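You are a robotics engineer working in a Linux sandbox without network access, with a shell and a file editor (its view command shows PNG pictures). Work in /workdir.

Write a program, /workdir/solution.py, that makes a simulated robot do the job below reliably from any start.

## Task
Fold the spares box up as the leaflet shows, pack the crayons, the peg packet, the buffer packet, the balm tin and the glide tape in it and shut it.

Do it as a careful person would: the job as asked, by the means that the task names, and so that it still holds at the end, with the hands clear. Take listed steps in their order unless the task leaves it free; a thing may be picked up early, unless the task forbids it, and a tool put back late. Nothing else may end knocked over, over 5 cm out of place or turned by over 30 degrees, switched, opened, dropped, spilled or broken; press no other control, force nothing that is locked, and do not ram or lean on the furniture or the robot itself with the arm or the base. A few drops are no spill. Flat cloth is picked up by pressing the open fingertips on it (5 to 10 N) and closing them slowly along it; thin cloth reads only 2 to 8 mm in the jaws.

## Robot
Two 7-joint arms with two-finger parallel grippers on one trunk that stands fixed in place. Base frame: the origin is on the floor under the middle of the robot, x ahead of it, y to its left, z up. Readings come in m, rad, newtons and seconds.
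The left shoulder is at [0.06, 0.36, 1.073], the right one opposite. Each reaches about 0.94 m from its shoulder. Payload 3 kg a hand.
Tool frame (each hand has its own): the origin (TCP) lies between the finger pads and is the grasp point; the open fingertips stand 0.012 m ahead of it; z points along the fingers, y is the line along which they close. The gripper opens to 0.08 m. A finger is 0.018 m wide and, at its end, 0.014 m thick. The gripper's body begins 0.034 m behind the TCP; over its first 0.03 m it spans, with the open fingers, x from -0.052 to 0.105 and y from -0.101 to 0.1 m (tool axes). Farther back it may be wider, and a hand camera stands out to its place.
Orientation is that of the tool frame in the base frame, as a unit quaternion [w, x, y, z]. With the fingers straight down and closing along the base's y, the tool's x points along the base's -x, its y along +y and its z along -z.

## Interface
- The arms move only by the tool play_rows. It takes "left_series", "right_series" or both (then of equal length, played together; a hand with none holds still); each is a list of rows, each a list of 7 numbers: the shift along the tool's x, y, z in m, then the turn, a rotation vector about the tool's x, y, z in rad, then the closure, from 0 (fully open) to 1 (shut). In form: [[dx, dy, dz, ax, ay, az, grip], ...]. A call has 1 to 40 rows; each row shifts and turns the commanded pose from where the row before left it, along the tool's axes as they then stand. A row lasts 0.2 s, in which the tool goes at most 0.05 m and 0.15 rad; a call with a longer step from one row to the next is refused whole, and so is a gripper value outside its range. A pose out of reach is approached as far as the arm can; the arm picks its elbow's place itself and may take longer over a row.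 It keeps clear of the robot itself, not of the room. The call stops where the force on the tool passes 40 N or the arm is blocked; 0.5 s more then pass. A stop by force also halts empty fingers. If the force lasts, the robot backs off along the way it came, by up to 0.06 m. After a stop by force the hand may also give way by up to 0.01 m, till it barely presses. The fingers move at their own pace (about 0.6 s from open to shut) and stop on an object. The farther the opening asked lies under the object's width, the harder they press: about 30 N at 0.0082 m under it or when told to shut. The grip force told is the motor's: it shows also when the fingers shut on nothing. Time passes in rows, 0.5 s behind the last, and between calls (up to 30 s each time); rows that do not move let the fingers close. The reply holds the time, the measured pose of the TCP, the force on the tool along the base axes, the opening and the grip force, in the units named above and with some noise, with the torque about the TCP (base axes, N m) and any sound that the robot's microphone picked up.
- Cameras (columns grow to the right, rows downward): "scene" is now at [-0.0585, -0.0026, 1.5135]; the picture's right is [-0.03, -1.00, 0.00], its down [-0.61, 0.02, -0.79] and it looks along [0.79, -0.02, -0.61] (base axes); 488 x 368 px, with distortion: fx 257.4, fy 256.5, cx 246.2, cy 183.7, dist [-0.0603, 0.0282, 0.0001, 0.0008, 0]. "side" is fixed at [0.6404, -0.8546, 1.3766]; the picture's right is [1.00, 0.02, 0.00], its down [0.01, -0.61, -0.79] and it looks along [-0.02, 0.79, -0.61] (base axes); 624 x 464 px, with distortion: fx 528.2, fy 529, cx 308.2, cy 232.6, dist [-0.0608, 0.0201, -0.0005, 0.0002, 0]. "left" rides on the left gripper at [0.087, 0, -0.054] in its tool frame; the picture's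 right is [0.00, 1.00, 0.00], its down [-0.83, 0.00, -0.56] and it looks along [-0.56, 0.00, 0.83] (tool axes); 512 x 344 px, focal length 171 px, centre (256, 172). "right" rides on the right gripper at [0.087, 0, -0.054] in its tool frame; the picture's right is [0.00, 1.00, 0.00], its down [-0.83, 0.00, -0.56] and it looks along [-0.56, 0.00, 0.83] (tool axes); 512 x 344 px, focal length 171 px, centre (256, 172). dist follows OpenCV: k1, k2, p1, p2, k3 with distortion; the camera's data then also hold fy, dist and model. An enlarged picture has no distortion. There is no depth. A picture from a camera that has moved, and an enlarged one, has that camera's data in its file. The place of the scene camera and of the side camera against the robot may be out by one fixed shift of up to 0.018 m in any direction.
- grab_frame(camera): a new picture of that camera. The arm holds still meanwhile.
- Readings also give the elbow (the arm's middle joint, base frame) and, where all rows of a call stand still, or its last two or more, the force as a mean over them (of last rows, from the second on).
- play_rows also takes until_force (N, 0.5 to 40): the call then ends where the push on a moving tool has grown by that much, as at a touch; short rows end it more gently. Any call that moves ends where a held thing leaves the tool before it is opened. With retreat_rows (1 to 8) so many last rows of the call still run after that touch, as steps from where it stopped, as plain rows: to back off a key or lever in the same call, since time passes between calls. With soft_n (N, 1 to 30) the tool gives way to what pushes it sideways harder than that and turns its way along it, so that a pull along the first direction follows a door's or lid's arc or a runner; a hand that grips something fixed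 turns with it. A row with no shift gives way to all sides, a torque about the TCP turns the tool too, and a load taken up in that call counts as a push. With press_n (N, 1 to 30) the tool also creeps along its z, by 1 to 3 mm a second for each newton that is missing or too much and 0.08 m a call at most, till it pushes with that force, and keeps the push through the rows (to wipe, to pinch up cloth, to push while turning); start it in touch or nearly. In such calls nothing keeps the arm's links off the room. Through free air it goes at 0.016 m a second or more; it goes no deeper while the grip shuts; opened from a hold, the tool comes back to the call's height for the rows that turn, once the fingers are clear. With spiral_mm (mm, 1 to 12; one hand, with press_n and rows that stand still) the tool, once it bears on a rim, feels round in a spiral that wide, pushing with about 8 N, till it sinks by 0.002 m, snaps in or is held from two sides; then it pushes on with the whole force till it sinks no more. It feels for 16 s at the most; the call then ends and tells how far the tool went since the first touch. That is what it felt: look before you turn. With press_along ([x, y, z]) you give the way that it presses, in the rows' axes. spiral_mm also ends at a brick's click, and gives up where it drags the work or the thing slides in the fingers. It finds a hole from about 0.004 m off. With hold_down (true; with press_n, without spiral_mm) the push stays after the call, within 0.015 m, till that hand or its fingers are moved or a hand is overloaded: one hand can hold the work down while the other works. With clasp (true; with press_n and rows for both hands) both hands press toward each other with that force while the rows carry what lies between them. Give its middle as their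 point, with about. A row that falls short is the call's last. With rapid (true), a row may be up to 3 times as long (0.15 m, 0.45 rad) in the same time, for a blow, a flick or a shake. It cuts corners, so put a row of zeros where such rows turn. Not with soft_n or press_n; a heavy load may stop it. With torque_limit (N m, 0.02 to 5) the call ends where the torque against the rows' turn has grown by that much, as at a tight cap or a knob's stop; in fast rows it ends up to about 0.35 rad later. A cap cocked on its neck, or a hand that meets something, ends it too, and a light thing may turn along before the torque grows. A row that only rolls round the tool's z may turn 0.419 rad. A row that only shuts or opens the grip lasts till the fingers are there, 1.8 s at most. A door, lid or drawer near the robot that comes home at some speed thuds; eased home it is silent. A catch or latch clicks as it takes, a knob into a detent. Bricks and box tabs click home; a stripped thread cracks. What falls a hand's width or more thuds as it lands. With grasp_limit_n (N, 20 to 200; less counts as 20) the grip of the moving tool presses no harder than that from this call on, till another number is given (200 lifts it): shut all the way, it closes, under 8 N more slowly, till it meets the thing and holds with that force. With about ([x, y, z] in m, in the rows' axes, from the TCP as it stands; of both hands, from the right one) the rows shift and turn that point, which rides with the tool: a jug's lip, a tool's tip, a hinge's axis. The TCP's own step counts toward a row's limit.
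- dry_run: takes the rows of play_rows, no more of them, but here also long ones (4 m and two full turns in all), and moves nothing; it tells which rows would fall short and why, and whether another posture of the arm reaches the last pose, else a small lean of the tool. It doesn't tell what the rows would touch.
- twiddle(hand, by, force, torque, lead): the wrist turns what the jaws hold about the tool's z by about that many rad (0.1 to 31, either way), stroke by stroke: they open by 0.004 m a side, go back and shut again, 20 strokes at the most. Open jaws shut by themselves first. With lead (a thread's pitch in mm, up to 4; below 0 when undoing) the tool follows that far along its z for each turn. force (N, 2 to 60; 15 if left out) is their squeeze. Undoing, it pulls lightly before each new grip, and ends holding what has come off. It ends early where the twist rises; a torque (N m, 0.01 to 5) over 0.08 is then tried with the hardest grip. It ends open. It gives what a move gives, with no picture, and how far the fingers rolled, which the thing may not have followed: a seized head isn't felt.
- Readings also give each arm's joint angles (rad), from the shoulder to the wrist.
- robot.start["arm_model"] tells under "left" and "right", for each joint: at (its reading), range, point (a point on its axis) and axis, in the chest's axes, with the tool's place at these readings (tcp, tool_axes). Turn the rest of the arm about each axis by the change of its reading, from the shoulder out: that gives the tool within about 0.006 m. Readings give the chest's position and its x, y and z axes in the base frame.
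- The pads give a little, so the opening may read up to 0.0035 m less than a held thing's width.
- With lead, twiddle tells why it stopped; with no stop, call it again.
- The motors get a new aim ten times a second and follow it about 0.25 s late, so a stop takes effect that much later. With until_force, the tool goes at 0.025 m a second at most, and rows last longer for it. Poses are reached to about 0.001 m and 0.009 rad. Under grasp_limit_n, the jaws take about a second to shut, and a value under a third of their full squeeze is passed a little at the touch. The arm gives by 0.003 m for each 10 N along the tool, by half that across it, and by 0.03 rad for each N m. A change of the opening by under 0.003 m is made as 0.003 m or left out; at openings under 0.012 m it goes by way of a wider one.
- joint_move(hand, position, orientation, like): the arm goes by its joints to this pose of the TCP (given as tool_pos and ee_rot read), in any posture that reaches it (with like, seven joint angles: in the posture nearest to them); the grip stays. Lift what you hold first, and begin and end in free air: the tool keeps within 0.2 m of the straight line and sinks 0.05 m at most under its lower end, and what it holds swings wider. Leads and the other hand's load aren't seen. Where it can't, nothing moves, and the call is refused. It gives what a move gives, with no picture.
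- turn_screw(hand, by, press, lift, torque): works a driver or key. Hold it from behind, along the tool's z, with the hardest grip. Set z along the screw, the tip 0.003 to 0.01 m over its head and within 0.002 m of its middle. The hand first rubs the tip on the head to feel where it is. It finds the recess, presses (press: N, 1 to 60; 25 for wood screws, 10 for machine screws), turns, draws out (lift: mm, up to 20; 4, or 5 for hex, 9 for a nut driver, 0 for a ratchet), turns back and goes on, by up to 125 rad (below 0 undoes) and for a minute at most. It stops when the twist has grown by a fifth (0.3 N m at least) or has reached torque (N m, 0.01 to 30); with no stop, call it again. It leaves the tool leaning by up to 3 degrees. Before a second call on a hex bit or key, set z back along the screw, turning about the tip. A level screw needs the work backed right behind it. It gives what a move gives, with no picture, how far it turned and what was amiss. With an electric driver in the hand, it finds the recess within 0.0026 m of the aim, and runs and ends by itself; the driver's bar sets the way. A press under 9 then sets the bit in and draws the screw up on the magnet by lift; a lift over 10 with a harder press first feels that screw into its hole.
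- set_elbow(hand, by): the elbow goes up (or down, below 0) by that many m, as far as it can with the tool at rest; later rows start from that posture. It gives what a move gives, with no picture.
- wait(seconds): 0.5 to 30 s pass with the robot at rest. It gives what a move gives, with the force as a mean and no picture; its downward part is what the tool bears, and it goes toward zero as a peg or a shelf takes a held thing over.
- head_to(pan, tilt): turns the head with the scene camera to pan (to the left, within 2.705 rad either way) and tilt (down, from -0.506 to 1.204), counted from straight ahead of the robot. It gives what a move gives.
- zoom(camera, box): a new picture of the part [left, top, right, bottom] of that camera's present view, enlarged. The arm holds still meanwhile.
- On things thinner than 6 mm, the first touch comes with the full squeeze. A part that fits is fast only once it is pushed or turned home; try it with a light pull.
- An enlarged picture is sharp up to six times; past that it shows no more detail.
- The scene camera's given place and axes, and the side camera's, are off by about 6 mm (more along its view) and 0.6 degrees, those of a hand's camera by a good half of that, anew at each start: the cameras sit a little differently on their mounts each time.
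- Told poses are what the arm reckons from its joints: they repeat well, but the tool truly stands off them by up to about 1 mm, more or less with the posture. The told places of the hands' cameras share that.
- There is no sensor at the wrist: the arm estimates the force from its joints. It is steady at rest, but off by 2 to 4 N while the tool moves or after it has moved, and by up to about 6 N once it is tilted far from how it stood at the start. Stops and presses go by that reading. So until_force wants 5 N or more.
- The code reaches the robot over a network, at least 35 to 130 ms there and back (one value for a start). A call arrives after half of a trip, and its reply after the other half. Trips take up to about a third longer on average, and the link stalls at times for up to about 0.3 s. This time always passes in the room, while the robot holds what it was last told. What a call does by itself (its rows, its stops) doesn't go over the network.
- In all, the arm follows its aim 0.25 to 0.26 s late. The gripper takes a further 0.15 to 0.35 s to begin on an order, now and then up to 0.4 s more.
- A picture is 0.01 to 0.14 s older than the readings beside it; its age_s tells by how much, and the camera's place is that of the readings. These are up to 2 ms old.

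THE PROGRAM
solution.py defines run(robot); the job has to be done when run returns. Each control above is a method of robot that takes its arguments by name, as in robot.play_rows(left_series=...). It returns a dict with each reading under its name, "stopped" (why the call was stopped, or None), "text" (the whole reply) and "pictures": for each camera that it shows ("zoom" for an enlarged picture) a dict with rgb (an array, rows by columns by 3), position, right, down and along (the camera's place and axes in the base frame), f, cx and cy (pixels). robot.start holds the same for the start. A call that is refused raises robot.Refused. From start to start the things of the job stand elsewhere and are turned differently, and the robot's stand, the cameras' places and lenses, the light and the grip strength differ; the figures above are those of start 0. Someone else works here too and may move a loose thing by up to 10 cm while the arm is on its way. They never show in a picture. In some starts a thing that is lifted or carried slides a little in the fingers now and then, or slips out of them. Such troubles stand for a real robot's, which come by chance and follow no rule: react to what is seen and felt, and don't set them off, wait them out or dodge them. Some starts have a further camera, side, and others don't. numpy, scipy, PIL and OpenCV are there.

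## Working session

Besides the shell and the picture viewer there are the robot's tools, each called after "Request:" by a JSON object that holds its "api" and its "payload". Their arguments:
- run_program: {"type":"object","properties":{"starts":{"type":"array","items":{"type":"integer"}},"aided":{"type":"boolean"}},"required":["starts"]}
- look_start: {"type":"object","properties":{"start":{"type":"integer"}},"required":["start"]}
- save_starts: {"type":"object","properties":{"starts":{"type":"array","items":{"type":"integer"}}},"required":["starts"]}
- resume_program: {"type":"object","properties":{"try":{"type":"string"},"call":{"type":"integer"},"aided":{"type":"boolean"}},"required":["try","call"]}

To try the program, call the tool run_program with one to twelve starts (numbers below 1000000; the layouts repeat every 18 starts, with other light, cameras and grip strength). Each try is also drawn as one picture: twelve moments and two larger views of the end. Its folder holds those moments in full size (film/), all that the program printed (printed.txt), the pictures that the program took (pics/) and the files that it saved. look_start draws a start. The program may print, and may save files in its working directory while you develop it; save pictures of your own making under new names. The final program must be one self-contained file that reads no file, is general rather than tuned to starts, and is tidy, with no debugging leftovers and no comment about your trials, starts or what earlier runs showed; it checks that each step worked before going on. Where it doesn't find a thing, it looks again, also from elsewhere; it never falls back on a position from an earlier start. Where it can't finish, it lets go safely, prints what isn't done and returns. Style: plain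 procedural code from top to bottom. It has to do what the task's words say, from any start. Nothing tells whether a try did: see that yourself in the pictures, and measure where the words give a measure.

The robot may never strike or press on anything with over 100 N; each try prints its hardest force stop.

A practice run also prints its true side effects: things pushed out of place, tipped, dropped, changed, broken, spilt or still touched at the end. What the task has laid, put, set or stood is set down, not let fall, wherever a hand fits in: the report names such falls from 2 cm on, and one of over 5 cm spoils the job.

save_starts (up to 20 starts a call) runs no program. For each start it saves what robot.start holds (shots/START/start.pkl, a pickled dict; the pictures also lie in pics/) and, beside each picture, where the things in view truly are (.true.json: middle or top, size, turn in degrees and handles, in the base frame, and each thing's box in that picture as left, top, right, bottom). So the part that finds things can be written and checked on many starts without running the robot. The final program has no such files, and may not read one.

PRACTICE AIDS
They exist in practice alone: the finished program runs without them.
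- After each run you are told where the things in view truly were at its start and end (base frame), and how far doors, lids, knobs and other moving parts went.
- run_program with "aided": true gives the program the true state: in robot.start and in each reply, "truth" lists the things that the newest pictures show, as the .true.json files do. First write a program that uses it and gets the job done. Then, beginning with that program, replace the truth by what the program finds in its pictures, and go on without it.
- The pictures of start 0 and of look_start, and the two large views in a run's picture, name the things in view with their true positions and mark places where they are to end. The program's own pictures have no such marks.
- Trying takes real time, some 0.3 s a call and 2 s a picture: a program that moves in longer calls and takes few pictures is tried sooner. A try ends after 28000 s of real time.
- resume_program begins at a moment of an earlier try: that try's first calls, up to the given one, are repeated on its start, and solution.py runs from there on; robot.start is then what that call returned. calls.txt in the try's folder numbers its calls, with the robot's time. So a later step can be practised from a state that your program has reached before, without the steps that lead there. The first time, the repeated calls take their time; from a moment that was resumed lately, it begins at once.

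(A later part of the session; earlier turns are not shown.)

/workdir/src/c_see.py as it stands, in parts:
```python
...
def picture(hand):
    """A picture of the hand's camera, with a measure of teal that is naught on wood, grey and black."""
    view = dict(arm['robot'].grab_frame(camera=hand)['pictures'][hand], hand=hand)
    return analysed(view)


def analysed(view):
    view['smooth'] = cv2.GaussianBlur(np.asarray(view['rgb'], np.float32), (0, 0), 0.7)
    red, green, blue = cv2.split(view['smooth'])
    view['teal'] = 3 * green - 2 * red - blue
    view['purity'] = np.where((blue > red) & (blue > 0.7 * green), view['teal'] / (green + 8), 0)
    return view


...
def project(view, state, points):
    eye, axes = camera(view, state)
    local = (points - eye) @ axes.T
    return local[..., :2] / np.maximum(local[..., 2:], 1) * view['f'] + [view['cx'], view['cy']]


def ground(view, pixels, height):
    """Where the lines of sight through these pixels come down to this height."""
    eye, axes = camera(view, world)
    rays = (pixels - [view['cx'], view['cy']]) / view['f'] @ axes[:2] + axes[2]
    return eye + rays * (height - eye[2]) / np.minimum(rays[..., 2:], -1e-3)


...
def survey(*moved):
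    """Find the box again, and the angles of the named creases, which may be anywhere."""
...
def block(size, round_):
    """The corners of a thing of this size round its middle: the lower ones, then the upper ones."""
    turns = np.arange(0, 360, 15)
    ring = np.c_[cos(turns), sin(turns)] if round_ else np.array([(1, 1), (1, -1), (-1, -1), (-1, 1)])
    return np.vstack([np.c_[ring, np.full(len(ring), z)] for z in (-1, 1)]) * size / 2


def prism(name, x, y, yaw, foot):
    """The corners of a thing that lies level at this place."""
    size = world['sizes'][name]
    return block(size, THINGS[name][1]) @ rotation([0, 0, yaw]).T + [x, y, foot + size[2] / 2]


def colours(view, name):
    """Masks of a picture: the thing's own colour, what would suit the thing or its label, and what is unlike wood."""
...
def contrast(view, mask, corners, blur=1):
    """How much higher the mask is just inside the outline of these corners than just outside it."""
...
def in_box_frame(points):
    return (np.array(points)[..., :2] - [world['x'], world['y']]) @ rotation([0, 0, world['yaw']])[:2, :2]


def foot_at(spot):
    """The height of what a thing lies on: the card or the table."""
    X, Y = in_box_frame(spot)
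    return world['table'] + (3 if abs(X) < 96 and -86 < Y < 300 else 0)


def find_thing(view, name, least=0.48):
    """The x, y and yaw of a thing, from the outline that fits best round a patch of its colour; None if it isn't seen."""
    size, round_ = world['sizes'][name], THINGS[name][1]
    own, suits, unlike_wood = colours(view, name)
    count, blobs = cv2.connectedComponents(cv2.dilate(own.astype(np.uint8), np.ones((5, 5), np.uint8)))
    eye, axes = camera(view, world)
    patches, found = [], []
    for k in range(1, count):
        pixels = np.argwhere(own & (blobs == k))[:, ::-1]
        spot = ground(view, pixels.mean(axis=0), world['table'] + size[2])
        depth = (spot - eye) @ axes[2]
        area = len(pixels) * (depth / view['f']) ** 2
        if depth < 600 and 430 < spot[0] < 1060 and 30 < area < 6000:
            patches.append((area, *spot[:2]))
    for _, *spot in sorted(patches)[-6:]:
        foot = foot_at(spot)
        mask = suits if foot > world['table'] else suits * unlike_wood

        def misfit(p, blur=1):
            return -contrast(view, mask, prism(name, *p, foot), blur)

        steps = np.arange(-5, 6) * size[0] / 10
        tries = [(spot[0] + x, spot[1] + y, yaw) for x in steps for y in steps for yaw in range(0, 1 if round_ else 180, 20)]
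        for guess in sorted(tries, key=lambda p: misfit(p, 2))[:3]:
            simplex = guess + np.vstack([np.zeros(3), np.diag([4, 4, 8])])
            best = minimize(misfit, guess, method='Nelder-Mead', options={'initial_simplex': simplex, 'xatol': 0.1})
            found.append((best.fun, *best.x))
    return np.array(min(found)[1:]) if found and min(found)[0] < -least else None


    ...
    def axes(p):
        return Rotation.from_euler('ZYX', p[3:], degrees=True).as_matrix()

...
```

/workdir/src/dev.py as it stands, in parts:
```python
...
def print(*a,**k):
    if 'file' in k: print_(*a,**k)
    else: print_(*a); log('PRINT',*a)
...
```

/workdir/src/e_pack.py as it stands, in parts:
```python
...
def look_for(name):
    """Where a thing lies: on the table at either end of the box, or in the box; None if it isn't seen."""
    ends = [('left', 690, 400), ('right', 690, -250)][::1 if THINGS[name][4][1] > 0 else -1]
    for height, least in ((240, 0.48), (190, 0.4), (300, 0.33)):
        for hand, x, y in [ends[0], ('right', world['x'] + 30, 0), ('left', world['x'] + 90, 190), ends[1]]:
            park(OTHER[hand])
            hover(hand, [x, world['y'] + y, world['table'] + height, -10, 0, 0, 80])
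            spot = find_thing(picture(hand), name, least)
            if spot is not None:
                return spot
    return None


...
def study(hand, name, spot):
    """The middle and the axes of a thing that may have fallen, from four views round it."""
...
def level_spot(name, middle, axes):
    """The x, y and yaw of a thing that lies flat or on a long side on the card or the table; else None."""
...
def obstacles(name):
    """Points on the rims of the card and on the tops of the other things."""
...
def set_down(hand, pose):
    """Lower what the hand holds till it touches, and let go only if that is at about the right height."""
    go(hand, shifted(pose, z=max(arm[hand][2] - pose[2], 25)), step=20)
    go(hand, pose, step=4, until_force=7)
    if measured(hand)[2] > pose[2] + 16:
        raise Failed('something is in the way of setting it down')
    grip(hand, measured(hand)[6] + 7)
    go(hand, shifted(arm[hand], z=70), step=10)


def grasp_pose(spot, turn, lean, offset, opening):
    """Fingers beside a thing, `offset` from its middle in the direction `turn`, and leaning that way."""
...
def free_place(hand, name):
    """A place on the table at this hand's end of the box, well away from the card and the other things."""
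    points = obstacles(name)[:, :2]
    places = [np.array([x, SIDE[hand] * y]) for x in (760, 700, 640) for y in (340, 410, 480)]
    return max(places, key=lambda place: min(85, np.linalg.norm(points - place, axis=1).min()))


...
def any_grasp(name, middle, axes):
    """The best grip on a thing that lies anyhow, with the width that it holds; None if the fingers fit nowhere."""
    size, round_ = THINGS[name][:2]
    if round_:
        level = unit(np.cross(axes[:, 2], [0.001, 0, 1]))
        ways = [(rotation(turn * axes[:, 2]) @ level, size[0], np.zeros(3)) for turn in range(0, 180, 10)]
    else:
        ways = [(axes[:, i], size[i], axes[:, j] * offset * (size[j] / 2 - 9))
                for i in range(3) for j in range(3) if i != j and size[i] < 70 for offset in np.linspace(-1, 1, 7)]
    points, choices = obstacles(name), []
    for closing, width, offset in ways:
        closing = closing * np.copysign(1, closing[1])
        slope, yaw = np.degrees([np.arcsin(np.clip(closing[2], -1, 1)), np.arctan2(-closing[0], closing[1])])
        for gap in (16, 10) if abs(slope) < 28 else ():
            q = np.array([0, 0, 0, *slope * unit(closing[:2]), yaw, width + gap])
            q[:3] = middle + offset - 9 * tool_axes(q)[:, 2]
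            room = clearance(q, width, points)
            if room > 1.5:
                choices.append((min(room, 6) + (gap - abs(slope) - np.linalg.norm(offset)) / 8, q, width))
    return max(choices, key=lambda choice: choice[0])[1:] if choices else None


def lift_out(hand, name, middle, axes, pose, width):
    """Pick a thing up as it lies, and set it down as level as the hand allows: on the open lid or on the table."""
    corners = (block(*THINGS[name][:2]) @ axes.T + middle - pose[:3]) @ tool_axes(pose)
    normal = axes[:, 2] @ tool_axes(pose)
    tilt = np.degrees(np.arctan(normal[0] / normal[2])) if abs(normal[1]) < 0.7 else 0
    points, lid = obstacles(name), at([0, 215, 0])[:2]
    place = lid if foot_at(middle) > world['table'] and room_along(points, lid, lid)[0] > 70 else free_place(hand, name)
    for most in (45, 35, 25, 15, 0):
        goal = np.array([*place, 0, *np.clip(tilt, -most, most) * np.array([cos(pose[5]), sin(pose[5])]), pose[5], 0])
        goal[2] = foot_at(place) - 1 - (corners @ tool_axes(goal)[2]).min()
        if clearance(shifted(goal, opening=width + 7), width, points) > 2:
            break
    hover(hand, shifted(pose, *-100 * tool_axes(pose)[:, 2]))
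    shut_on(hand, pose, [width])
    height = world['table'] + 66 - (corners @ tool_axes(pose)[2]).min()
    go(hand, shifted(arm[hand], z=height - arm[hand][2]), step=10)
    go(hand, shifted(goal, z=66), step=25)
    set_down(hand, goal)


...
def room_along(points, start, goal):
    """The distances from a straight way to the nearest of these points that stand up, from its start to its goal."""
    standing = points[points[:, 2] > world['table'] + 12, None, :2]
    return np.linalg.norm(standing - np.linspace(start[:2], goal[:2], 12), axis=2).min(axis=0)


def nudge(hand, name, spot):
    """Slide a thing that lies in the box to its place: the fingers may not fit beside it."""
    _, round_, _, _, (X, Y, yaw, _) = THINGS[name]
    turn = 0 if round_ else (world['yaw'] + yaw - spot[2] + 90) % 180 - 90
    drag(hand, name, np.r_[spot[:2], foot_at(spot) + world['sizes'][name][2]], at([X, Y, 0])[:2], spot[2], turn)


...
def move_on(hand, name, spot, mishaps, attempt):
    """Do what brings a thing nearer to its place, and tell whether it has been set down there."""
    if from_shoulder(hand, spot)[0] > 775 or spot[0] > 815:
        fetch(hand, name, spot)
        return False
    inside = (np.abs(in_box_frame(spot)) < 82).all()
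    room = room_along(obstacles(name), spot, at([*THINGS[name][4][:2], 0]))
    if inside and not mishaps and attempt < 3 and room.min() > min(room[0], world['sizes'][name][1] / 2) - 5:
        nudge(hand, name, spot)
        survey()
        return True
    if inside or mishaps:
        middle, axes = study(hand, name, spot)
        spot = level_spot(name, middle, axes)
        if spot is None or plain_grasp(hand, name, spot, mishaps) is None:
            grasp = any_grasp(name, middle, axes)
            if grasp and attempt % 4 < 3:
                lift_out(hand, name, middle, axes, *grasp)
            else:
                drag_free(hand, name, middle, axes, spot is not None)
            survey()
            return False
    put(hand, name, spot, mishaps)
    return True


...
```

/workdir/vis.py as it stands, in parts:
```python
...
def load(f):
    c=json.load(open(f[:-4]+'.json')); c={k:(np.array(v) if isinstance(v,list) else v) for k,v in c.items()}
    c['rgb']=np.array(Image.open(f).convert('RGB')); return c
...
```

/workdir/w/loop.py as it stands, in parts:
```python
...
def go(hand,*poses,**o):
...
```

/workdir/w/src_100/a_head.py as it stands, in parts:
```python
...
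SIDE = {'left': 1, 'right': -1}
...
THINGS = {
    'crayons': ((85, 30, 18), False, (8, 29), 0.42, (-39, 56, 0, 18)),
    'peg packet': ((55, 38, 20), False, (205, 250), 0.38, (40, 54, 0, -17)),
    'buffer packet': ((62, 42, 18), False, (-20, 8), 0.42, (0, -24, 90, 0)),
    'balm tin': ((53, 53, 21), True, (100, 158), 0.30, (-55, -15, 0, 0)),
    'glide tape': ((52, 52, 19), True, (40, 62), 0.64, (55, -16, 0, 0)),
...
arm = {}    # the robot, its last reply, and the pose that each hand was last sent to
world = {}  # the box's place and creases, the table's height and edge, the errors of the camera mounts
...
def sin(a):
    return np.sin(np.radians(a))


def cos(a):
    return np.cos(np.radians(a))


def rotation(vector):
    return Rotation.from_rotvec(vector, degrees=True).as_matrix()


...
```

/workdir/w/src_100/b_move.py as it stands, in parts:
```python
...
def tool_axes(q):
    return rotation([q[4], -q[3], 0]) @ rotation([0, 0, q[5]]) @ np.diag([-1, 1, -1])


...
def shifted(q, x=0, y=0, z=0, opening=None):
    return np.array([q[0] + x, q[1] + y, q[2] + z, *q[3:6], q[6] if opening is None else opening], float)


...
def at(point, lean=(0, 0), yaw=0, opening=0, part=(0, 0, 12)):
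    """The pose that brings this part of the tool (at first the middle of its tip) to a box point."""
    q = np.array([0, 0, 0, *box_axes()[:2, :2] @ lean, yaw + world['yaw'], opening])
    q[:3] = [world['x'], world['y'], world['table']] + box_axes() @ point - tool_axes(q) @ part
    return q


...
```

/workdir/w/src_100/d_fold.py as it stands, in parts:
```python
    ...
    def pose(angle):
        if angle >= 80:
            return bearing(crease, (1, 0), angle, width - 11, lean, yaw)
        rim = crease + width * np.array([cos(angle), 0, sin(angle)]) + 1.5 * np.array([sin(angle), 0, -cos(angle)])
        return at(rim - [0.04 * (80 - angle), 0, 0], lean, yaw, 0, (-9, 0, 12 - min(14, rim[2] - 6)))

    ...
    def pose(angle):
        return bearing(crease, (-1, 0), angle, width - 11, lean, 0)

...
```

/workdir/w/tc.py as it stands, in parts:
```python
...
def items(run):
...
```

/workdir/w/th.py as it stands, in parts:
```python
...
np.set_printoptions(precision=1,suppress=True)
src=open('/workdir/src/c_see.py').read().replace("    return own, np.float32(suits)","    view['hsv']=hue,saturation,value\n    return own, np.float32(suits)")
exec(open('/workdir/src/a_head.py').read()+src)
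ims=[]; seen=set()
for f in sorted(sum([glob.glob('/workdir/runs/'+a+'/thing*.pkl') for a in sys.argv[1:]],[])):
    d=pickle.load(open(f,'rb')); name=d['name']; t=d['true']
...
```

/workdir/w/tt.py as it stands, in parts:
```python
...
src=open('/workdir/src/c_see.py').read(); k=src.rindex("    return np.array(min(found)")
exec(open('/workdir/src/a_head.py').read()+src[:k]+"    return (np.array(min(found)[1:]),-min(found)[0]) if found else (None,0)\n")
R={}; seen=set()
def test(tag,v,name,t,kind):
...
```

View /workdir/w/o.png

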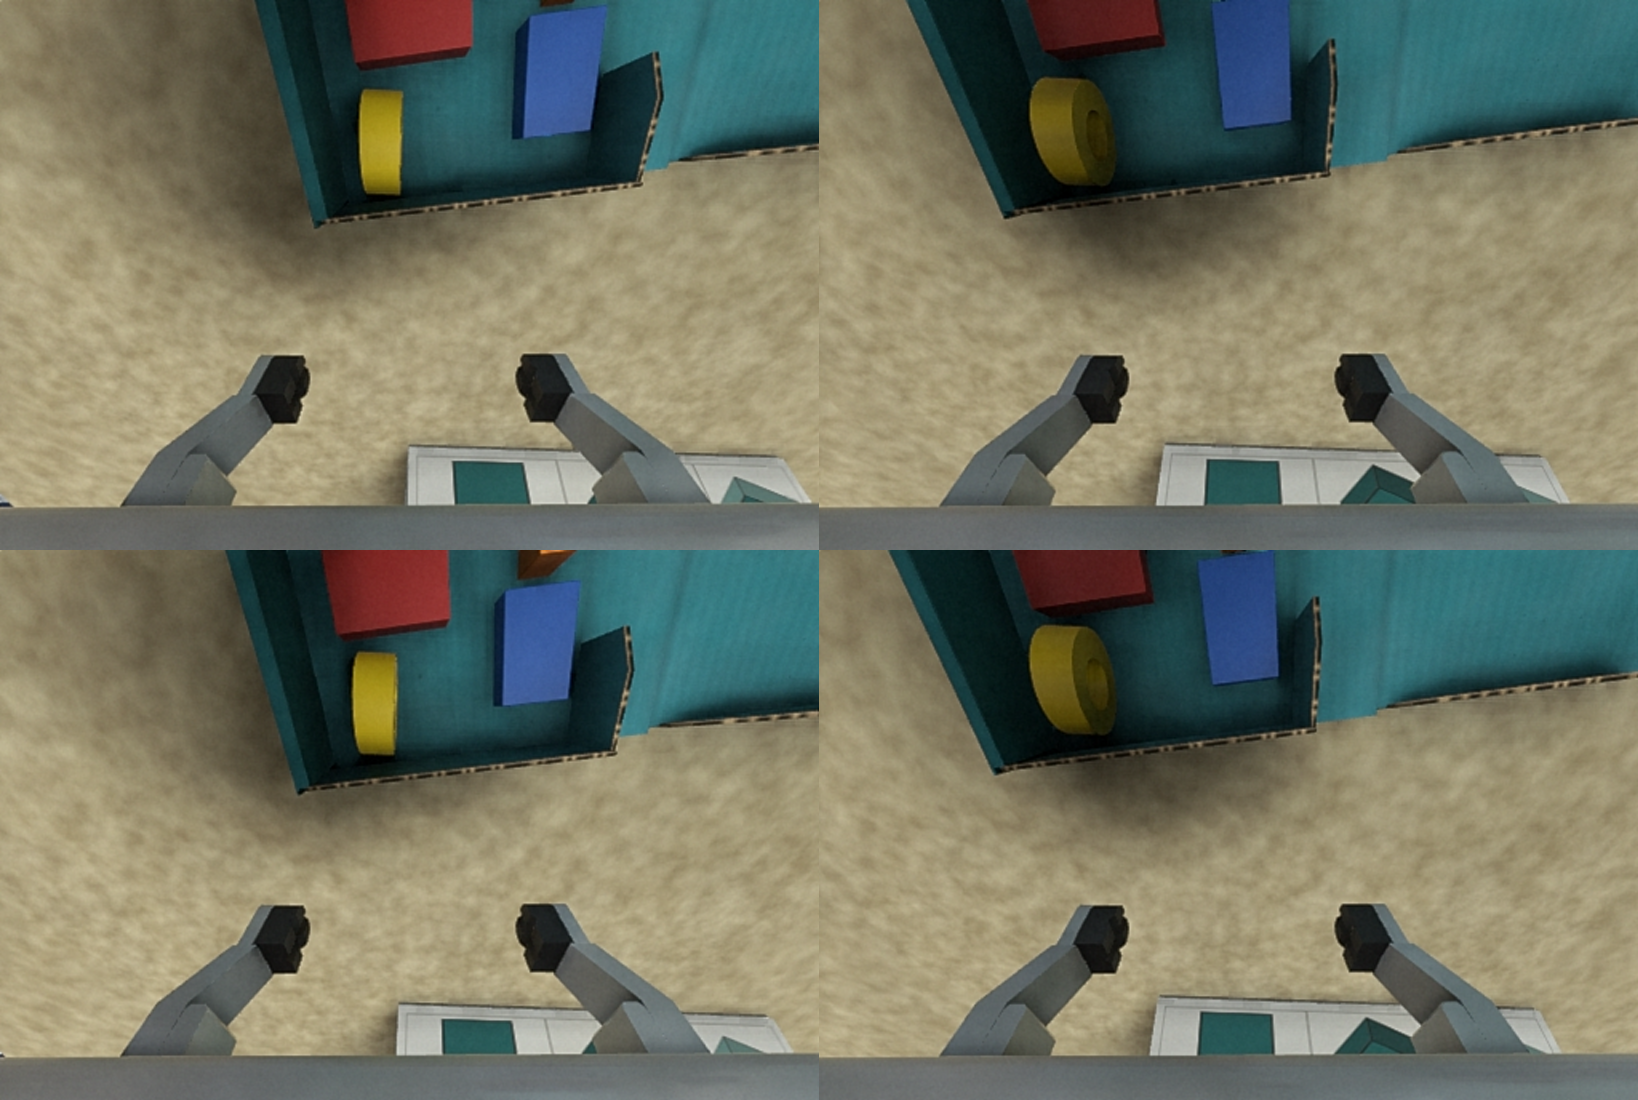

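```bash
cd /workdir && cp -r src w/src_109 && python3 - <<'E'
import re
def sub(f,a,b):
    s=open(f).read(); assert s.count(a)==1,(f,a,s.count(a)); open(f,'w').write(s.replace(a,b))
H,C,P='src/a_head.py','src/c_see.py','src/e_pack.py'
sub(H,"(8, 29), 0.42","(12, 29), 0.42")
sub(H,"(-20, 8), 0.42","(-20, 12), 0.42")
sub(C,'''def prism(name, x, y, yaw, foot):
    """The corners of a thing that lies level at this place."""
    size = world['sizes'][name]
    return block(size, THINGS[name][1]) @ rotation([0, 0, yaw]).T + [x, y, foot + size[2] / 2]
''','''def prism(name, x, y, yaw, foot, tipped=False):
    """The corners of a thing that lies level at this place, as it last lay or tipped over sideways."""
    corners = block(world['sizes'][name], THINGS[name][1])[:, [0, 2, 1] if tipped else [0, 1, 2]]
    return corners @ rotation([0, 0, yaw]).T + [x, y, foot + corners[:, 2].max()]
''')
sub(C,'''def find_thing(view, name, least=0.48):
    """The x, y and yaw of a thing, from the outline that fits best round a patch of its colour; None if it isn't seen."""
''','''def rivalled(view, name, corners):
    """Whether this outline holds clearly more of another thing's colour than of the named one's."""
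    drawn = np.zeros(view['purity'].shape, np.uint8)
    cv2.fillConvexPoly(drawn, cv2.convexHull(project(view, world, corners).astype(np.int32)), 1)
    areas = {other: drawn[colours(view, other)[0]].sum() for other in THINGS}
    return max(areas.values()) > areas[name] + 0.07 * drawn.sum()


def find_thing(view, name, least=0.48, tipped=False):
    """The x, y and yaw of a thing, from the outline that fits best round a patch of its colour; None if it isn't seen."""
''')
sub(C,"spot = ground(view, pixels.mean(axis=0), world['table'] + size[2])","spot = ground(view, pixels.mean(axis=0), world['table'] + size[2 - tipped])")
sub(C,"return -contrast(view, mask, prism(name, *p, foot), blur)","return -contrast(view, mask, prism(name, *p, foot, tipped), blur)")
sub(C,'''        steps = np.arange(-5, 6) * size[0] / 10
        tries = [(spot[0] + x, spot[1] + y, yaw) for x in steps for y in steps for yaw in range(0, 1 if round_ else 180, 20)]
''','''        steps, yaws = np.arange(-5, 6) * size[0] / 10, [0] if round_ and not tipped else range(0, 180, 20)
        tries = [(spot[0] + x, spot[1] + y, yaw) for x in steps for y in steps for yaw in yaws]
''')
sub(C,'''            found.append((best.fun, *best.x))
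    return np.array(min(found)[1:]) if found and min(found)[0] < -least else None
''','''            if best.fun < -least and not rivalled(view, name, prism(name, *best.x, foot, tipped)):
                found.append((best.fun, *best.x))
    return np.array(min(found)[1:]) if found else None
''')
sub(P,'''            spot = find_thing(picture(hand), name, least)
            if spot is not None:
                return spot
''','''            view = picture(hand)
            for tipped in (False, True):
                if (spot := find_thing(view, name, least, tipped)) is not None:
                    return spot
''')
sub(P,'''        ways = [(rotation(turn * axes[:, 2]) @ level, size[0], np.zeros(3)) for turn in range(0, 180, 10)]
''','''        ways = [(rotation(turn * axes[:, 2]) @ level, size[0], np.zeros(3)) for turn in range(0, 180, 10)]
        ways += [(axes[:, 2], size[2], np.cross(level, axes[:, 2]) * height) for height in (8, 16)]
''')
sub(P,'''    """Pick a thing up as it lies, and set it down as level as the hand allows: on the open lid or on the table."""
''','''    """Pick a thing up as it lies, and set it down as level as the hand allows: on the open lid or on the table.

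    A tall thing that is held by its two faces is set down leaning sideways, so that it tips onto one of them.
    """
''')
sub(P,'''    points, lid = obstacles(name), at([0, 215, 0])[:2]
    place = lid if foot_at(middle) > world['table'] and room_along(points, lid, lid)[0] > 70 else free_place(hand, name)
    for most in (45, 35, 25, 15, 0):
        goal = np.array([*place, 0, *np.clip(tilt, -most, most) * np.array([cos(pose[5]), sin(pose[5])]), pose[5], 0])
''','''    points, lid, way = obstacles(name), at([0, 215, 0])[:2], pose[5]
    place = lid if foot_at(middle) > world['table'] and room_along(points, lid, lid)[0] > 70 else free_place(hand, name)
    if abs(normal[1]) >= 0.7 and np.ptp(corners[:, 2]) > 48:
        place, tilt, way = free_place(hand, name), -35 * SIDE[hand], way + 90
    for most in (45, 35, 25, 15, 0):
        goal = np.array([*place, 0, *np.clip(tilt, -most, most) * np.array([cos(way), sin(way)]), pose[5], 0])
''')
sub(P,'''    go(hand, shifted(arm[hand], z=70), step=10)


def grasp_pose''','''    go(hand, shifted(arm[hand], *-70 * tool_axes(pose)[:, 2]), step=10)


def grasp_pose''')
E
cat > w/ts.py <<'E'
import pickle,glob,sys,time,numpy as np,cv2
from multiprocessing import Pool
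np.set_printoptions(precision=1,suppress=True)
src=open('/workdir/src/c_see.py').read(); k=src.rindex("    return np.array(min(found)"); k2=src.index('\n',k)
exec(open('/workdir/src/a_head.py').read()+src[:k]+"    return (np.array(min(found)[1:]),-min(found)[0]) if found else (None,0)\n")
def one(f):
    d=pickle.load(open(f,'rb'))
    if not d['true']: return
    v=analysed(d['view']); world.update(d['world']); world['sizes']={k:t[0] for k,t in THINGS.items()}
    t=d['true']; name=d['name']; q=np.array(t['centre'][:2])*1000; out=[]
    for tipped in (False,True):
        t0=time.process_time(); p,s=find_thing(v,name,0.3,tipped); out+=[999 if p is None else np.linalg.norm(p[:2]-q),s]
    return f,name,t['tilt'],*out,time.process_time()-t0
fs=sorted(sum([glob.glob('/workdir/runs/'+a+'/thing*.pkl') for a in sys.argv[1:]],[]))
with Pool(2) as P: R=[r for r in P.map(one,fs) if r]
for r in R:
    if r[3]>12 or r[4]<.5 or r[5]>35 and r[6]>0: print(r[0][14:],r[1],'tilt',r[2],'err %.0f s %.2f | tipped err %.0f s %.2f  %.1fs'%r[3:])
E
time python3 w/ts.py '10[5-9]_*' 2>&1 | tail -90
```

```text
105_start23/thing16_532.pkl peg packet tilt 0 err 3 s 0.82 | tipped err 40 s 0.42  0.6s
105_start23/thing27_614.pkl balm tin tilt 0 err 3 s 0.47 | tipped err 17 s 0.52  0.5s
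105_start23/thing67_920.pkl glide tape tilt 90 err 14 s 0.40 | tipped err 4 s 0.49  0.5s
105_start23/thing68_922.pkl glide tape tilt 90 err 12 s 0.35 | tipped err 1 s 0.59  0.5s
105_start23/thing69_925.pkl glide tape tilt 90 err 17 s 0.62 | tipped err 1 s 0.66  0.5s
105_start23/thing70_928.pkl glide tape tilt 90 err 6 s 0.31 | tipped err 2 s 0.73  0.5s
105_start23/thing76_980.pkl crayons tilt 0 err 37 s 0.44 | tipped err 38 s 0.41  0.9s
105_start23/thing80_992.pkl balm tin tilt 0 err 5 s 0.47 | tipped err 20 s 0.42  1.5s
106_start28/thing33_648.pkl buffer packet tilt 59 err 7 s 0.38 | tipped err 5 s 0.39  0.5s
106_start28/thing35_652.pkl buffer packet tilt 59 err 5 s 0.49 | tipped err 19 s 0.34  0.5s
106_start28/thing51_778.pkl glide tape tilt 0 err 999 s 0.00 | tipped err 999 s 0.00  0.0s
107_start28/thing26_588.pkl buffer packet tilt 50 err 5 s 0.37 | tipped err 9 s 0.37  0.4s
107_start28/thing43_722.pkl balm tin tilt 180 err 999 s 0.00 | tipped err 999 s 0.00  0.0s
107_start28/thing50_772.pkl balm tin tilt 180 err 999 s 0.00 | tipped err 999 s 0.00  0.0s
107_start28/thing57_822.pkl balm tin tilt 180 err 999 s 0.00 | tipped err 999 s 0.00  0.0s
107_start28/thing64_872.pkl balm tin tilt 180 err 999 s 0.00 | tipped err 999 s 0.00  0.0s
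107_start28/thing71_922.pkl balm tin tilt 180 err 999 s 0.00 | tipped err 999 s 0.00  0.0s
108_start28/thing04_421.pkl crayons tilt 90 err 754 s 0.38 | tipped err 3 s 0.62  0.6s
108_start28/thing05_424.pkl crayons tilt 90 err 48 s 0.33 | tipped err 999 s 0.00  1.4s
108_start28/thing06_426.pkl crayons tilt 90 err 999 s 0.00 | tipped err 999 s 0.00  0.4s
108_start28/thing08_442.pkl crayons tilt 90 err 6 s 0.39 | tipped err 3 s 0.61  0.6s
108_start28/thing09_445.pkl crayons tilt 90 err 48 s 0.32 | tipped err 77 s 0.31  1.8s
108_start28/thing10_447.pkl crayons tilt 90 err 999 s 0.00 | tipped err 999 s 0.00  0.4s
108_start28/thing12_463.pkl crayons tilt 90 err 6 s 0.38 | tipped err 3 s 0.61  0.6s
108_start28/thing13_466.pkl crayons tilt 90 err 48 s 0.32 | tipped err 42 s 0.32  1.7s
108_start28/thing14_468.pkl crayons tilt 90 err 999 s 0.00 | tipped err 999 s 0.00  0.4s
108_start28/thing16_484.pkl crayons tilt 90 err 6 s 0.42 | tipped err 3 s 0.59  0.7s
108_start28/thing17_487.pkl crayons tilt 90 err 54 s 0.33 | tipped err 78 s 0.32  1.6s
108_start28/thing18_489.pkl crayons tilt 90 err 999 s 0.00 | tipped err 999 s 0.00  0.4s
108_start28/thing20_505.pkl crayons tilt 90 err 7 s 0.39 | tipped err 3 s 0.60  0.6s
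108_start28/thing21_508.pkl crayons tilt 90 err 54 s 0.33 | tipped err 77 s 0.30  1.6s
108_start28/thing22_510.pkl crayons tilt 90 err 999 s 0.00 | tipped err 999 s 0.00  0.5s
108_start28/thing24_526.pkl crayons tilt 90 err 2 s 0.40 | tipped err 3 s 0.60  0.6s
108_start28/thing25_529.pkl crayons tilt 90 err 63 s 0.31 | tipped err 77 s 0.30  1.5s
108_start28/thing33_574.pkl peg packet tilt 33 err 16 s 0.55 | tipped err 12 s 0.49  0.8s
108_start28/thing37_615.pkl peg packet tilt 0 err 2 s 0.94 | tipped err 303 s 0.44  0.8s
108_start28/thing47_692.pkl buffer packet tilt 0 err 4 s 0.46 | tipped err 13 s 0.44  0.8s
108_start28/thing62_816.pkl balm tin tilt 180 err 999 s 0.00 | tipped err 999 s 0.00  0.0s
109_start28/thing08_447.pkl crayons tilt 90 err 7 s 0.47 | tipped err 6 s 0.58  0.4s
109_start28/thing09_458.pkl crayons tilt 90 err 3 s 0.47 | tipped err 1 s 0.67  0.6s
109_start28/thing39_690.pkl glide tape tilt 90 err 14 s 0.41 | tipped err 3 s 0.51  0.5s
109_start28/thing40_692.pkl glide tape tilt 90 err 5 s 0.35 | tipped err 2 s 0.59  0.5s
109_start28/thing41_695.pkl glide tape tilt 90 err 15 s 0.64 | tipped err 2 s 0.66  0.5s
109_start28/thing42_698.pkl glide tape tilt 90 err 7 s 0.32 | tipped err 1 s 0.73  0.5s
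109_start28/thing44_730.pkl glide tape tilt 90 err 10 s 0.37 | tipped err 3 s 0.79  0.5s
109_start28/thing45_733.pkl glide tape tilt 90 err 15 s 0.51 | tipped err 2 s 0.65  0.5s
109_start28/thing46_735.pkl glide tape tilt 90 err 7 s 0.32 | tipped err 2 s 0.75  0.5s
109_start28/thing48_767.pkl glide tape tilt 90 err 11 s 0.39 | tipped err 3 s 0.80  0.5s
109_start28/thing49_770.pkl glide tape tilt 90 err 15 s 0.50 | tipped err 2 s 0.63  0.5s
109_start28/thing50_772.pkl glide tape tilt 90 err 7 s 0.32 | tipped err 2 s 0.77  0.5s
109_start28/thing52_804.pkl glide tape tilt 90 err 8 s 0.39 | tipped err 3 s 0.75  0.5s
109_start28/thing53_807.pkl glide tape tilt 90 err 15 s 0.43 | tipped err 3 s 0.58  0.5s
109_start28/thing54_809.pkl glide tape tilt 90 err 13 s 0.32 | tipped err 1 s 0.58  0.5s
109_start28/thing55_812.pkl glide tape tilt 90 err 15 s 0.64 | tipped err 2 s 0.67  0.5s
109_start28/thing56_815.pkl glide tape tilt 90 err 7 s 0.30 | tipped err 1 s 0.73  0.5s
109_start28/thing58_847.pkl glide tape tilt 90 err 11 s 0.42 | tipped err 4 s 0.82  0.5s
109_start28/thing59_850.pkl glide tape tilt 90 err 17 s 0.51 | tipped err 3 s 0.66  0.4s
109_start28/thing60_852.pkl glide tape tilt 90 err 7 s 0.32 | tipped err 1 s 0.77  0.4s
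109_start28/thing62_884.pkl glide tape tilt 90 err 8 s 0.40 | tipped err 4 s 0.76  0.4s
109_start28/thing63_887.pkl glide tape tilt 90 err 16 s 0.45 | tipped err 4 s 0.57  0.4s
109_start28/thing64_889.pkl glide tape tilt 90 err 4 s 0.34 | tipped err 2 s 0.59  0.4s
109_start28/thing65_892.pkl glide tape tilt 90 err 14 s 0.64 | tipped err 4 s 0.67  0.5s
109_start28/thing66_895.pkl glide tape tilt 90 err 5 s 0.31 | tipped err 2 s 0.74  0.4s
109_start28/thing68_927.pkl glide tape tilt 90 err 12 s 0.41 | tipped err 3 s 0.79  0.4s
109_start28/thing69_930.pkl glide tape tilt 90 err 16 s 0.49 | tipped err 3 s 0.64  0.4s
109_start28/thing70_932.pkl glide tape tilt 90 err 6 s 0.32 | tipped err 2 s 0.76  0.4s
109_start28/thing72_964.pkl glide tape tilt 90 err 9 s 0.41 | tipped err 3 s 0.79  0.4s
109_start28/thing73_967.pkl glide tape tilt 90 err 16 s 0.48 | tipped err 4 s 0.57  0.5s
109_start28/thing74_969.pkl glide tape tilt 90 err 5 s 0.34 | tipped err 2 s 0.73  0.5s
109_start28/thing76_1001.pkl glide tape tilt 90 err 11 s 0.41 | tipped err 3 s 0.80  0.4s
109_start28/thing77_1004.pkl glide tape tilt 90 err 16 s 0.50 | tipped err 3 s 0.65  0.5s
109_start28/thing78_1006.pkl glide tape tilt 90 err 5 s 0.31 | tipped err 2 s 0.77  0.5s
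109_start28/thing80_1038.pkl glide tape tilt 90 err 12 s 0.45 | tipped err 3 s 0.80  0.4s
109_start28/thing81_1041.pkl glide tape tilt 90 err 16 s 0.67 | tipped err 3 s 0.83  0.5s
109_start28/thing82_1043.pkl glide tape tilt 90 err 5 s 0.32 | tipped err 3 s 0.73  0.5s
109_start28/thing84_1075.pkl glide tape tilt 90 err 9 s 0.45 | tipped err 3 s 0.78  0.5s
109_start28/thing85_1078.pkl glide tape tilt 90 err 17 s 0.61 | tipped err 4 s 0.72  0.5s
real	3m17.228s
user	5m18.549s
sys	0m52.110s
```

```bash
cd /workdir && ./N 109_start28 676 690 120; grep -n -E '^ *(68[0-9]|690)\b' runs/109_start28/calls.txt | cut -c1-100; ./R 109_start28 'pack glide' vis "
arm.update({hand: measured(hand) for hand in HANDS}); D['n']=688; survey()
log('PACKED',pack('glide tape')); pack_box(); shut_box()"
```

```text
.#676 g>put R z71.0 w50.9 q[2 46 -1 88 1 47 1] F [-0 0 -1] [-1 0 1] 
DROP at [35 -71]
.#677 g>put R z73.4 w57.2 q[19 30 2 116 -3 34 20] F [0 -0 -0] [-2 -2 8] 
.#678 put>grip R z70.3 w0.0 q[19 30 2 116 -2 34 20] F [0 -0 -0] [-2 -1 2] h284 h396
.#679 put>wait F [0 -0 -0] [-2 -1 3] 
PRINT Broke off while packing the glide tape: test drop
.#680 back_off>grip R z70.8 w13.9 q[19 30 2 116 -2 34 20] F [-0 -0 -0] [-1 -0 2] 
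.#681 pack>back_off R z125.9 w14.1 q[18 24 3 117 -2 40 19] F [0 -0 -1] [-1 -1 1] 
.#682 pack>back_off R z177.6 w14.1 q[16 17 2 118 -1 45 16] F [-0 -0 -1] [-1 1 2] 
.#683 hover>grip R z177.7 w79.4 q[16 17 2 118 -1 45 16] F [-0 -0 -1] [-1 1 2] 
SEE #687 True 670/736 0s [576.7 -106.5 6 ] err[0.4 -1 0.2] sN=91 sF=91 eNf=90 eFf=90 eNb=86(-3) eFb=86 h1=90(+4) h2=84(-
.#688 park>hover L z247.9 w80.0 q[-32 -26 33 152 18 51 -13] F [-1 1 -1] [-0 -1 2] 
.#689 look_for>hover R z228.3 w79.4 q[1 25 -1 96 1 69 0] F [-1 1 -0] [-1 -2 -0] 
THING glide tape [648 -148 3] None
680:680 1228.6 s play_rows
681:681 1231.4 s play_rows
682:682 1234.4 s play_rows
683:683 1236.2 s play_rows
684:684 1237.5 s joint_move
685:685 1240.5 s joint_move
686:686 1240.6 s grab_frame
687:687 1240.8 s grab_frame
688:688 1244.2 s joint_move
689:689 1246.2 s joint_move
690:690 1246.3 s grab_frame
109_start28 649
```

Request:
{"api": "resume_program", "payload": {"try": "109_start28", "call": 688, "aided": true}}

```text
start 28: the program ran to its end; ended at 1543 s after 168 calls; force stops 0; side effects: none; picture: runs/110_start28/film.png
truly, at the start (base frame, m): spares box middle [0.7, -0.141, 0.741], turned 13.0 degrees; crayons middle [0.633, 0.312, 0.749], turned -14.0 degrees; spares box inside top [0.7, -0.139, 0.743], turned 13.0 degrees; peg packet middle [0.859, 0.352, 0.75], turned -85.0 degrees; buffer packet middle [0.643, -0.421, 0.749], turned -119.0 degrees; balm tin middle [0.728, -0.405, 0.75], turned -76.0 degrees; glide tape middle [0.911, -0.278, 0.749], turned -112.0 degrees; spares box left lid wing middle [0.541, 0.051, 0.741], turned to 0.0 degrees (shut 90.0, open 0.0); spares box left front ear middle [0.606, -0.278, 0.741], turned to -0.0 degrees (shut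 90.0, open 0.0); spares box left back ear middle [0.556, -0.059, 0.741], turned to 0.0 degrees (shut 90.0, open 0.0); spares box lid middle [0.651, 0.073, 0.741], turned to 0.0 degrees (shut 90.0, open 0.0); spares box lid flap middle [0.628, 0.173, 0.741], turned to 0.0 degrees (shut 90.0, open 0.0); spares box left side middle [0.581, -0.168, 0.741], turned to 0.0 degrees (shut 90.0, open 0.0); spares box wall top middle [0.731, -0.279, 0.741], turned to -0.0 degrees (shut 90.0, open 0.0); spares box front wall middle [0.725, -0.25, 0.741], turned to -0.0 degrees (shut 90.0, open 0.0); spares box inner wall middle [0.738, -0.306, 0.741], turned to -0.0 degrees (shut 90.0, open 0.0)
truly, at the end (base frame, m): spares box middle [0.644, -0.117, 0.741], turned 1.0 degrees; crayons middle [0.603, -0.062, 0.758], turned 1.0 degrees; spares box inside top [0.644, -0.115, 0.743], turned 1.0 degrees; peg packet middle [0.682, -0.064, 0.753], turned 0.0 degrees; buffer packet middle [0.643, -0.143, 0.752], turned 91.0 degrees; glide tape middle [0.7, -0.125, 0.752], turned 96.0 degrees; spares box wall top middle [0.645, -0.201, 0.793], turned to 83.5 degrees (shut 90.0, open 0.0); spares box front wall middle [0.645, -0.204, 0.767], turned to 89.5 degrees (shut 90.0, open 0.0); spares box inner wall middle [0.645, -0.197, 0.768], turned to 95.6 degrees (shut 90.0, open 0.0); spares box lid flap middle [0.645, -0.192, 0.769], turned to 86.4 degrees (shut 90.0, open 0.0); spares box lid middle [0.643, -0.11, 0.791], turned to 93.3 degrees (shut 90.0, open 0.0); spares box back wall middle [0.642, -0.029, 0.767], turned to 87.6 degrees (shut 90.0, open 0.0); spares box right lid wing middle [0.734, -0.112, 0.771], turned to 94.0 degrees (shut 90.0, open 0.0); spares box right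 back ear middle [0.71, -0.033, 0.767], turned to 89.5 degrees (shut 90.0, open 0.0); spares box right side middle [0.74, -0.116, 0.767], turned to 90.0 degrees (shut 90.0, open 0.0); spares box left lid wing middle [0.552, -0.114, 0.771], turned to 92.6 degrees (shut 90.0, open 0.0)
truly, parts that move: spares box left lid wing turns from 90 (shut) to 0 (open) degrees: 0 at the start, 0 to 92.7 on the way, 92.6 at the end; spares box left front ear turns from 90 (shut) to 0 (open) degrees: -0 at the start, -0 to 89.6 on the way, 89.6 at the end; spares box left back ear turns from 90 (shut) to 0 (open) degrees: 0 at the start, 0 to 90 on the way, 89.5 at the end; spares box lid turns from 90 (shut) to 0 (open) degrees: 0 at the start, 0 to 93.4 on the way, 93.3 at the end; spares box lid flap turns from 90 (shut) to 0 (open) degrees: 0 at the start, 0 to 102.9 on the way, 86.4 at the end; spares box left side turns from 90 (shut) to 0 (open) degrees: 0 at the start, 0 to 91.4 on the way, 91.1 at the end; spares box wall top turns from 90 (shut) to 0 (open) degrees: -0 at the start, -0 to 83.5 on the way, 83.5 at the end; spares box front wall turns from 90 (shut) to 0 (open) degrees: -0 at the start, -0 to 90.5 on the way, 89.5 at the end
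```

```bash
cd /workdir && ./Q
```

```text
== runs/110_start28
DO nudge #695 right glide tape 
PACKED True
DO nudge #734 right balm tin 
DO nudge #760 right balm tin 
```

```bash
cd /workdir; grep -E 'THING|STUDY|^DO|PACKED|PRINT|STEP' runs/110_start28/log.txt | sed -e 's/ STATE.*//' | cut -c1-150; grep -n "tipped" src/c_see.py src/e_pack.py | head -20
```

```text
STEP pack glide tape #692
THING glide tape [ 648. -148.    3.] None
THING glide tape [ 648. -148.    3.] [-0.8  2.5  8.1]
DO nudge #695 right glide tape 
THING glide tape [ 633. -107.  102.] [-0.1  2.2 86.4]
PACKED True
STEP pack crayons #720
THING crayons [532. -54.   6.] None
THING crayons [532. -54.   6.] None
THING crayons [532. -54.   6.] [-1.6  0.5 -0.6]
STEP pack peg packet #726
THING peg packet [610. -49.   6.] [-0.5 -1.7  0.2]
STEP pack buffer packet #729
THING buffer packet [ 578. -130.   96.] [-2.   1.7 -0.7]
STEP pack balm tin #732
THING balm tin [ 522. -127.   -6.] None
THING balm tin [ 522. -127.   -6.] [ 11.  -15.   -1.2]
DO nudge #734 right balm tin 
THING balm tin [ 514. -113.   -6.] [ 0.2 -0.8 16.1]
DO nudge #760 right balm tin 
THING balm tin [ 521. -123.   -6.] [ 0.2 -0.7 12.5]
STEP pack glide tape #785
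THING glide tape [ 633. -106.  102.] [-0.9  1.8 81.8]
THING crayons [531. -53.   6.] [-2.  -1.9  1. ]
THING peg packet [609. -48.   6.] [-1.6 -2.  -2.1]
THING buffer packet [ 578. -129.   96.] [-2.2 -2.4  0.6]
THING balm tin [ 521. -123.   -6.] [-1.   0.8 13.3]
THING glide tape [ 633. -106.  102.] [ 0.4 -1.4 87.8]
STEP bringing the box back into its lane #792
STEP shutting the lid #811
THING crayons [531. -66.   1.] [-0.7 -0.2 -1.1]
THING peg packet [610. -66.   1.] [-1.6 -1.2  0.4]
THING buffer packet [ 572. -145.   92.] [-1.5 -0.9 -0.6]
THING balm tin [ 516. -134.  -10.] [-0.   1.4  8.6]
THING glide tape [ 629. -126.   98.] [-0.3 -1.2 90. ]
STEP pushing the box back #845
src/c_see.py:300:def prism(name, x, y, yaw, foot, tipped=False):
src/c_see.py:301:    """The corners of a thing that lies level at this place, as it last lay or tipped over sideways."""
src/c_see.py:302:    corners = block(world['sizes'][name], THINGS[name][1])[:, [0, 2, 1] if tipped else [0, 1, 2]]
src/c_see.py:353:def find_thing(view, name, least=0.48, tipped=False):
src/c_see.py:362:        spot = ground(view, pixels.mean(axis=0), world['table'] + size[2 - tipped])
src/c_see.py:372:            return -contrast(view, mask, prism(name, *p, foot, tipped), blur)
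src/c_see.py:374:        steps, yaws = np.arange(-5, 6) * size[0] / 10, [0] if round_ and not tipped else range(0, 180, 20)
src/c_see.py:379:            if best.fun < -least and not rivalled(view, name, prism(name, *best.x, foot, tipped)):
src/e_pack.py:11:            for tipped in (False, True):
src/e_pack.py:12:                if (spot := find_thing(view, name, least, tipped)) is not None:
```

```bash
cd /workdir && python3 - <<'E'
def sub(f,a,b):
    s=open(f).read(); assert s.count(a)==1,(f,a,s.count(a)); open(f,'w').write(s.replace(a,b))
P='src/e_pack.py'
sub(P,"for height, least in ((240, 0.48), (190, 0.4), (300, 0.33)):","for height, least, tipped in ((240, 0.48, False), (230, 0.48, True), (190, 0.4, False), (300, 0.33, False)):")
sub(P,'''            view = picture(hand)
            for tipped in (False, True):
                if (spot := find_thing(view, name, least, tipped)) is not None:
                    return spot
''','''            spot = find_thing(picture(hand), name, least, tipped)
            if spot is not None:
                return spot
''')
sub(P,'''    inside = (np.abs(in_box_frame(spot)) < 82).all()
    room = room_along(obstacles(name), spot, at([*THINGS[name][4][:2], 0]))
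    if inside and not mishaps and attempt < 3 and room.min() > min(room[0], world['sizes'][name][1] / 2) - 5:
        nudge(hand, name, spot)
        survey()
        return True
    if inside or mishaps:
        middle, axes = study(hand, name, spot)
        spot = level_spot(name, middle, axes)
''','''    if mishaps or (np.abs(in_box_frame(spot)) < 82).all():
        middle, axes = study(hand, name, spot)
        spot = level_spot(name, middle, axes)
        room = room_along(obstacles(name), middle, at([*THINGS[name][4][:2], 0]))
        if spot is not None and not mishaps and attempt < 3 and room.min() > min(room[0], world['sizes'][name][1] / 2) - 5:
            nudge(hand, name, spot)
            survey()
            return True
''')
E
./R 109_start28 'pack glide' vis "
arm.update({hand: measured(hand) for hand in HANDS}); D['n']=688; survey()
log('PACKED',pack('glide tape'))"
```

```text
109_start28 649
```

Request:
{"api": "resume_program", "payload": {"try": "109_start28", "call": 688, "aided": true}}

```text
start 28: the program ran to its end; ended at 1485 s after 158 calls; force stops 0; side effects: none; picture: runs/111_start28/film.png
truly, at the start (base frame, m): spares box middle [0.7, -0.141, 0.741], turned 13.0 degrees; crayons middle [0.633, 0.312, 0.749], turned -14.0 degrees; spares box inside top [0.7, -0.139, 0.743], turned 13.0 degrees; peg packet middle [0.859, 0.352, 0.75], turned -85.0 degrees; buffer packet middle [0.643, -0.421, 0.749], turned -119.0 degrees; balm tin middle [0.728, -0.405, 0.75], turned -76.0 degrees; glide tape middle [0.911, -0.278, 0.749], turned -112.0 degrees; spares box left lid wing middle [0.541, 0.051, 0.741], turned to 0.0 degrees (shut 90.0, open 0.0); spares box left front ear middle [0.606, -0.278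, 0.741], turned to -0.0 degrees (shut 90.0, open 0.0); spares box left back ear middle [0.556, -0.059, 0.741], turned to 0.0 degrees (shut 90.0, open 0.0); spares box lid middle [0.651, 0.073, 0.741], turned to 0.0 degrees (shut 90.0, open 0.0); spares box lid flap middle [0.628, 0.173, 0.741], turned to 0.0 degrees (shut 90.0, open 0.0); spares box left side middle [0.581, -0.168, 0.741], turned to 0.0 degrees (shut 90.0, open 0.0); spares box wall top middle [0.731, -0.279, 0.741], turned to -0.0 degrees (shut 90.0, open 0.0); spares box front wall middle [0.725, -0.25, 0.741], turned to -0.0 degrees (shut 90.0, open 0.0); spares box inner wall middle [0.738, -0.306, 0.741], turned to -0.0 degrees (shut 90.0, open 0.0)
truly, at the end (base frame, m): spares box middle [0.576, -0.104, 0.741], turned 6.0 degrees; crayons middle [0.531, -0.053, 0.758], turned 6.0 degrees; spares box inside top [0.575, -0.103, 0.743], turned 6.0 degrees; peg packet middle [0.609, -0.048, 0.753], turned 6.0 degrees; buffer packet middle [0.577, -0.129, 0.752], turned 95.0 degrees; balm tin middle [0.522, -0.126, 0.753], turned -6.0 degrees; glide tape middle [0.634, -0.114, 0.752], turned -109.0 degrees; spares box wall top middle [0.584, -0.187, 0.793], turned to 83.5 degrees (shut 90.0, open 0.0); spares box right side middle [0.671, -0.094, 0.767], turned to 91.4 degrees (shut 90.0, open 0.0); spares box inner wall middle [0.584, -0.183, 0.768], turned to 95.6 degrees (shut 90.0, open 0.0); spares box front wall middle [0.585, -0.191, 0.767], turned to 89.5 degrees (shut 90.0, open 0.0); spares box right back ear middle [0.634, -0.012, 0.766], turned to 86.0 degrees (shut 90.0, open 0.0); spares box left front ear middle [0.518, -0.194, 0.766], turned to 89.6 degrees (shut 90.0, open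 0.0); spares box left side middle [0.48, -0.114, 0.767], turned to 91.4 degrees (shut 90.0, open 0.0); spares box left back ear middle [0.5, -0.026, 0.766], turned to 85.8 degrees (shut 90.0, open 0.0); spares box back wall middle [0.564, 0.007, 0.741], turned to 0.0 degrees (shut 90.0, open 0.0)
truly, parts that move: spares box left lid wing turns from 90 (shut) to 0 (open) degrees: 0 at the start, 0 to 92.7 on the way, 92.7 at the end; spares box left front ear turns from 90 (shut) to 0 (open) degrees: -0 at the start, -0 to 89.6 on the way, 89.6 at the end; spares box left back ear turns from 90 (shut) to 0 (open) degrees: 0 at the start, 0 to 85.8 on the way, 85.8 at the end; spares box lid turns from 90 (shut) to 0 (open) degrees: 0 at the start, 0 to 0 on the way, -0 at the end; spares box lid flap turns from 90 (shut) to 0 (open) degrees: 0 at the start, 0 to 67.4 on the way, 67.4 at the end; spares box left side turns from 90 (shut) to 0 (open) degrees: 0 at the start, 0 to 91.4 on the way, 91.4 at the end; spares box wall top turns from 90 (shut) to 0 (open) degrees: -0 at the start, -0 to 83.5 on the way, 83.5 at the end; spares box front wall turns from 90 (shut) to 0 (open) degrees: -0 at the start, -0 to 89.5 on the way, 89.5 at the end
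Broke off while packing the glide tape: it is not where it was seen
```

```bash
cd /workdir && ./M 'THING|STUDY|^DO|PACKED|PRINT|FAILED|^!' 160
```

```text
== runs/111_start28
THING glide tape [ 648. -148. 3.] None
THING glide tape [ 648. -148. 3.] None
THING glide tape [ 648. -148. 3.] [ -0.4 -14.7 7.2]
THING glide tape [ 648. -148. 3.] [-2.5 -7.1 2.9]
STUDY #709 glide tape [ 66.4 -48.5] z29 tilt 90 | 89 err [-0.1 -0.7 1.9] spot [-2.5 -7.1] 2.10
DO drag_free #709 right glide tape 
!#723 drag_free>drag R z53.8 w19.6 q[ 20 36 0 110 0 35 49] F [-0. -0. 2.] [0. 0. 3.] stopped in row 18 (right hand): the force on the tool changed by as much as
THING glide tape [ 626. -146. 172.] None
THING glide tape [ 626. -146. 172.] [-2.9 15.1 20.8]
THING glide tape [ 626. -146. 172.] [-2.8 3.4 12.1]
STUDY #746 glide tape [ 45.2 -45.9] z29 tilt 90 | 90 err [-0.7 -0.7 1.2] spot [-2.8 3.4] 2.10
DO drag_free #746 right glide tape 
!#760 drag_free>drag R z54.3 w19.8 q[ 31 34 -10 114 10 33 30] F [0. 0. 1.] [-2. -0. 2.] stopped in row 18 (right hand): the force on the tool changed by as much
THING glide tape [ 632. -143. 172.] None
THING glide tape [ 632. -143. 172.] [ 0.8 16.2 27.4]
THING glide tape [ 632. -143. 172.] [-3.5 2.4 5.9]
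STUDY #783 glide tape [ 51.8 -43.5] z29 tilt 90 | 90 err [-0.8 -0.3 1.4] spot [-3.5 2.4] 2.12
DO lift_out #783 right glide tape [ 631.2 -143.2 795.4 -0. -0.1 -8.4 29. ]
!#795 lift_out>set_down R z35.8 w18.8 q[ -9 50 6 88 43 48 -28] F [ 0. 0. -1.] [-2. -0. 3.] stopped in row 17 (right hand): the force on the tool changed by as m
THING glide tape [ 761. -341. -114.] [ 0.2 -1.2 -68.8]
DO put #805 right glide tape 
THING glide tape [ 741. -292. -115.] [ 2.3 -9. -65.8]
PRINT Broke off while packing the glide tape: it is not where it was seen
THING glide tape [ 741. -292. -115.] [ -0.6 -0.4 -60.1]
THING glide tape [ 741. -292. -115.] [ -2.2 0.1 -72.5]
STUDY #827 glide tape [ 143.5 -203.9] z9 tilt 0 | 2 err [-1.6 -0.3 2.4] spot [-2.2 0.1] 2.01
DO put #827 right glide tape 
THING glide tape [ 741. -292. -115.] [ -0.9 -0.3 -65.9]
THING glide tape [ 634. -114. -109.] [ -0.4 -0.6 -67.7]
PACKED True
```

```bash
cd /workdir && ./L 3 097_start28 1
```

```text
097_start28 394
```

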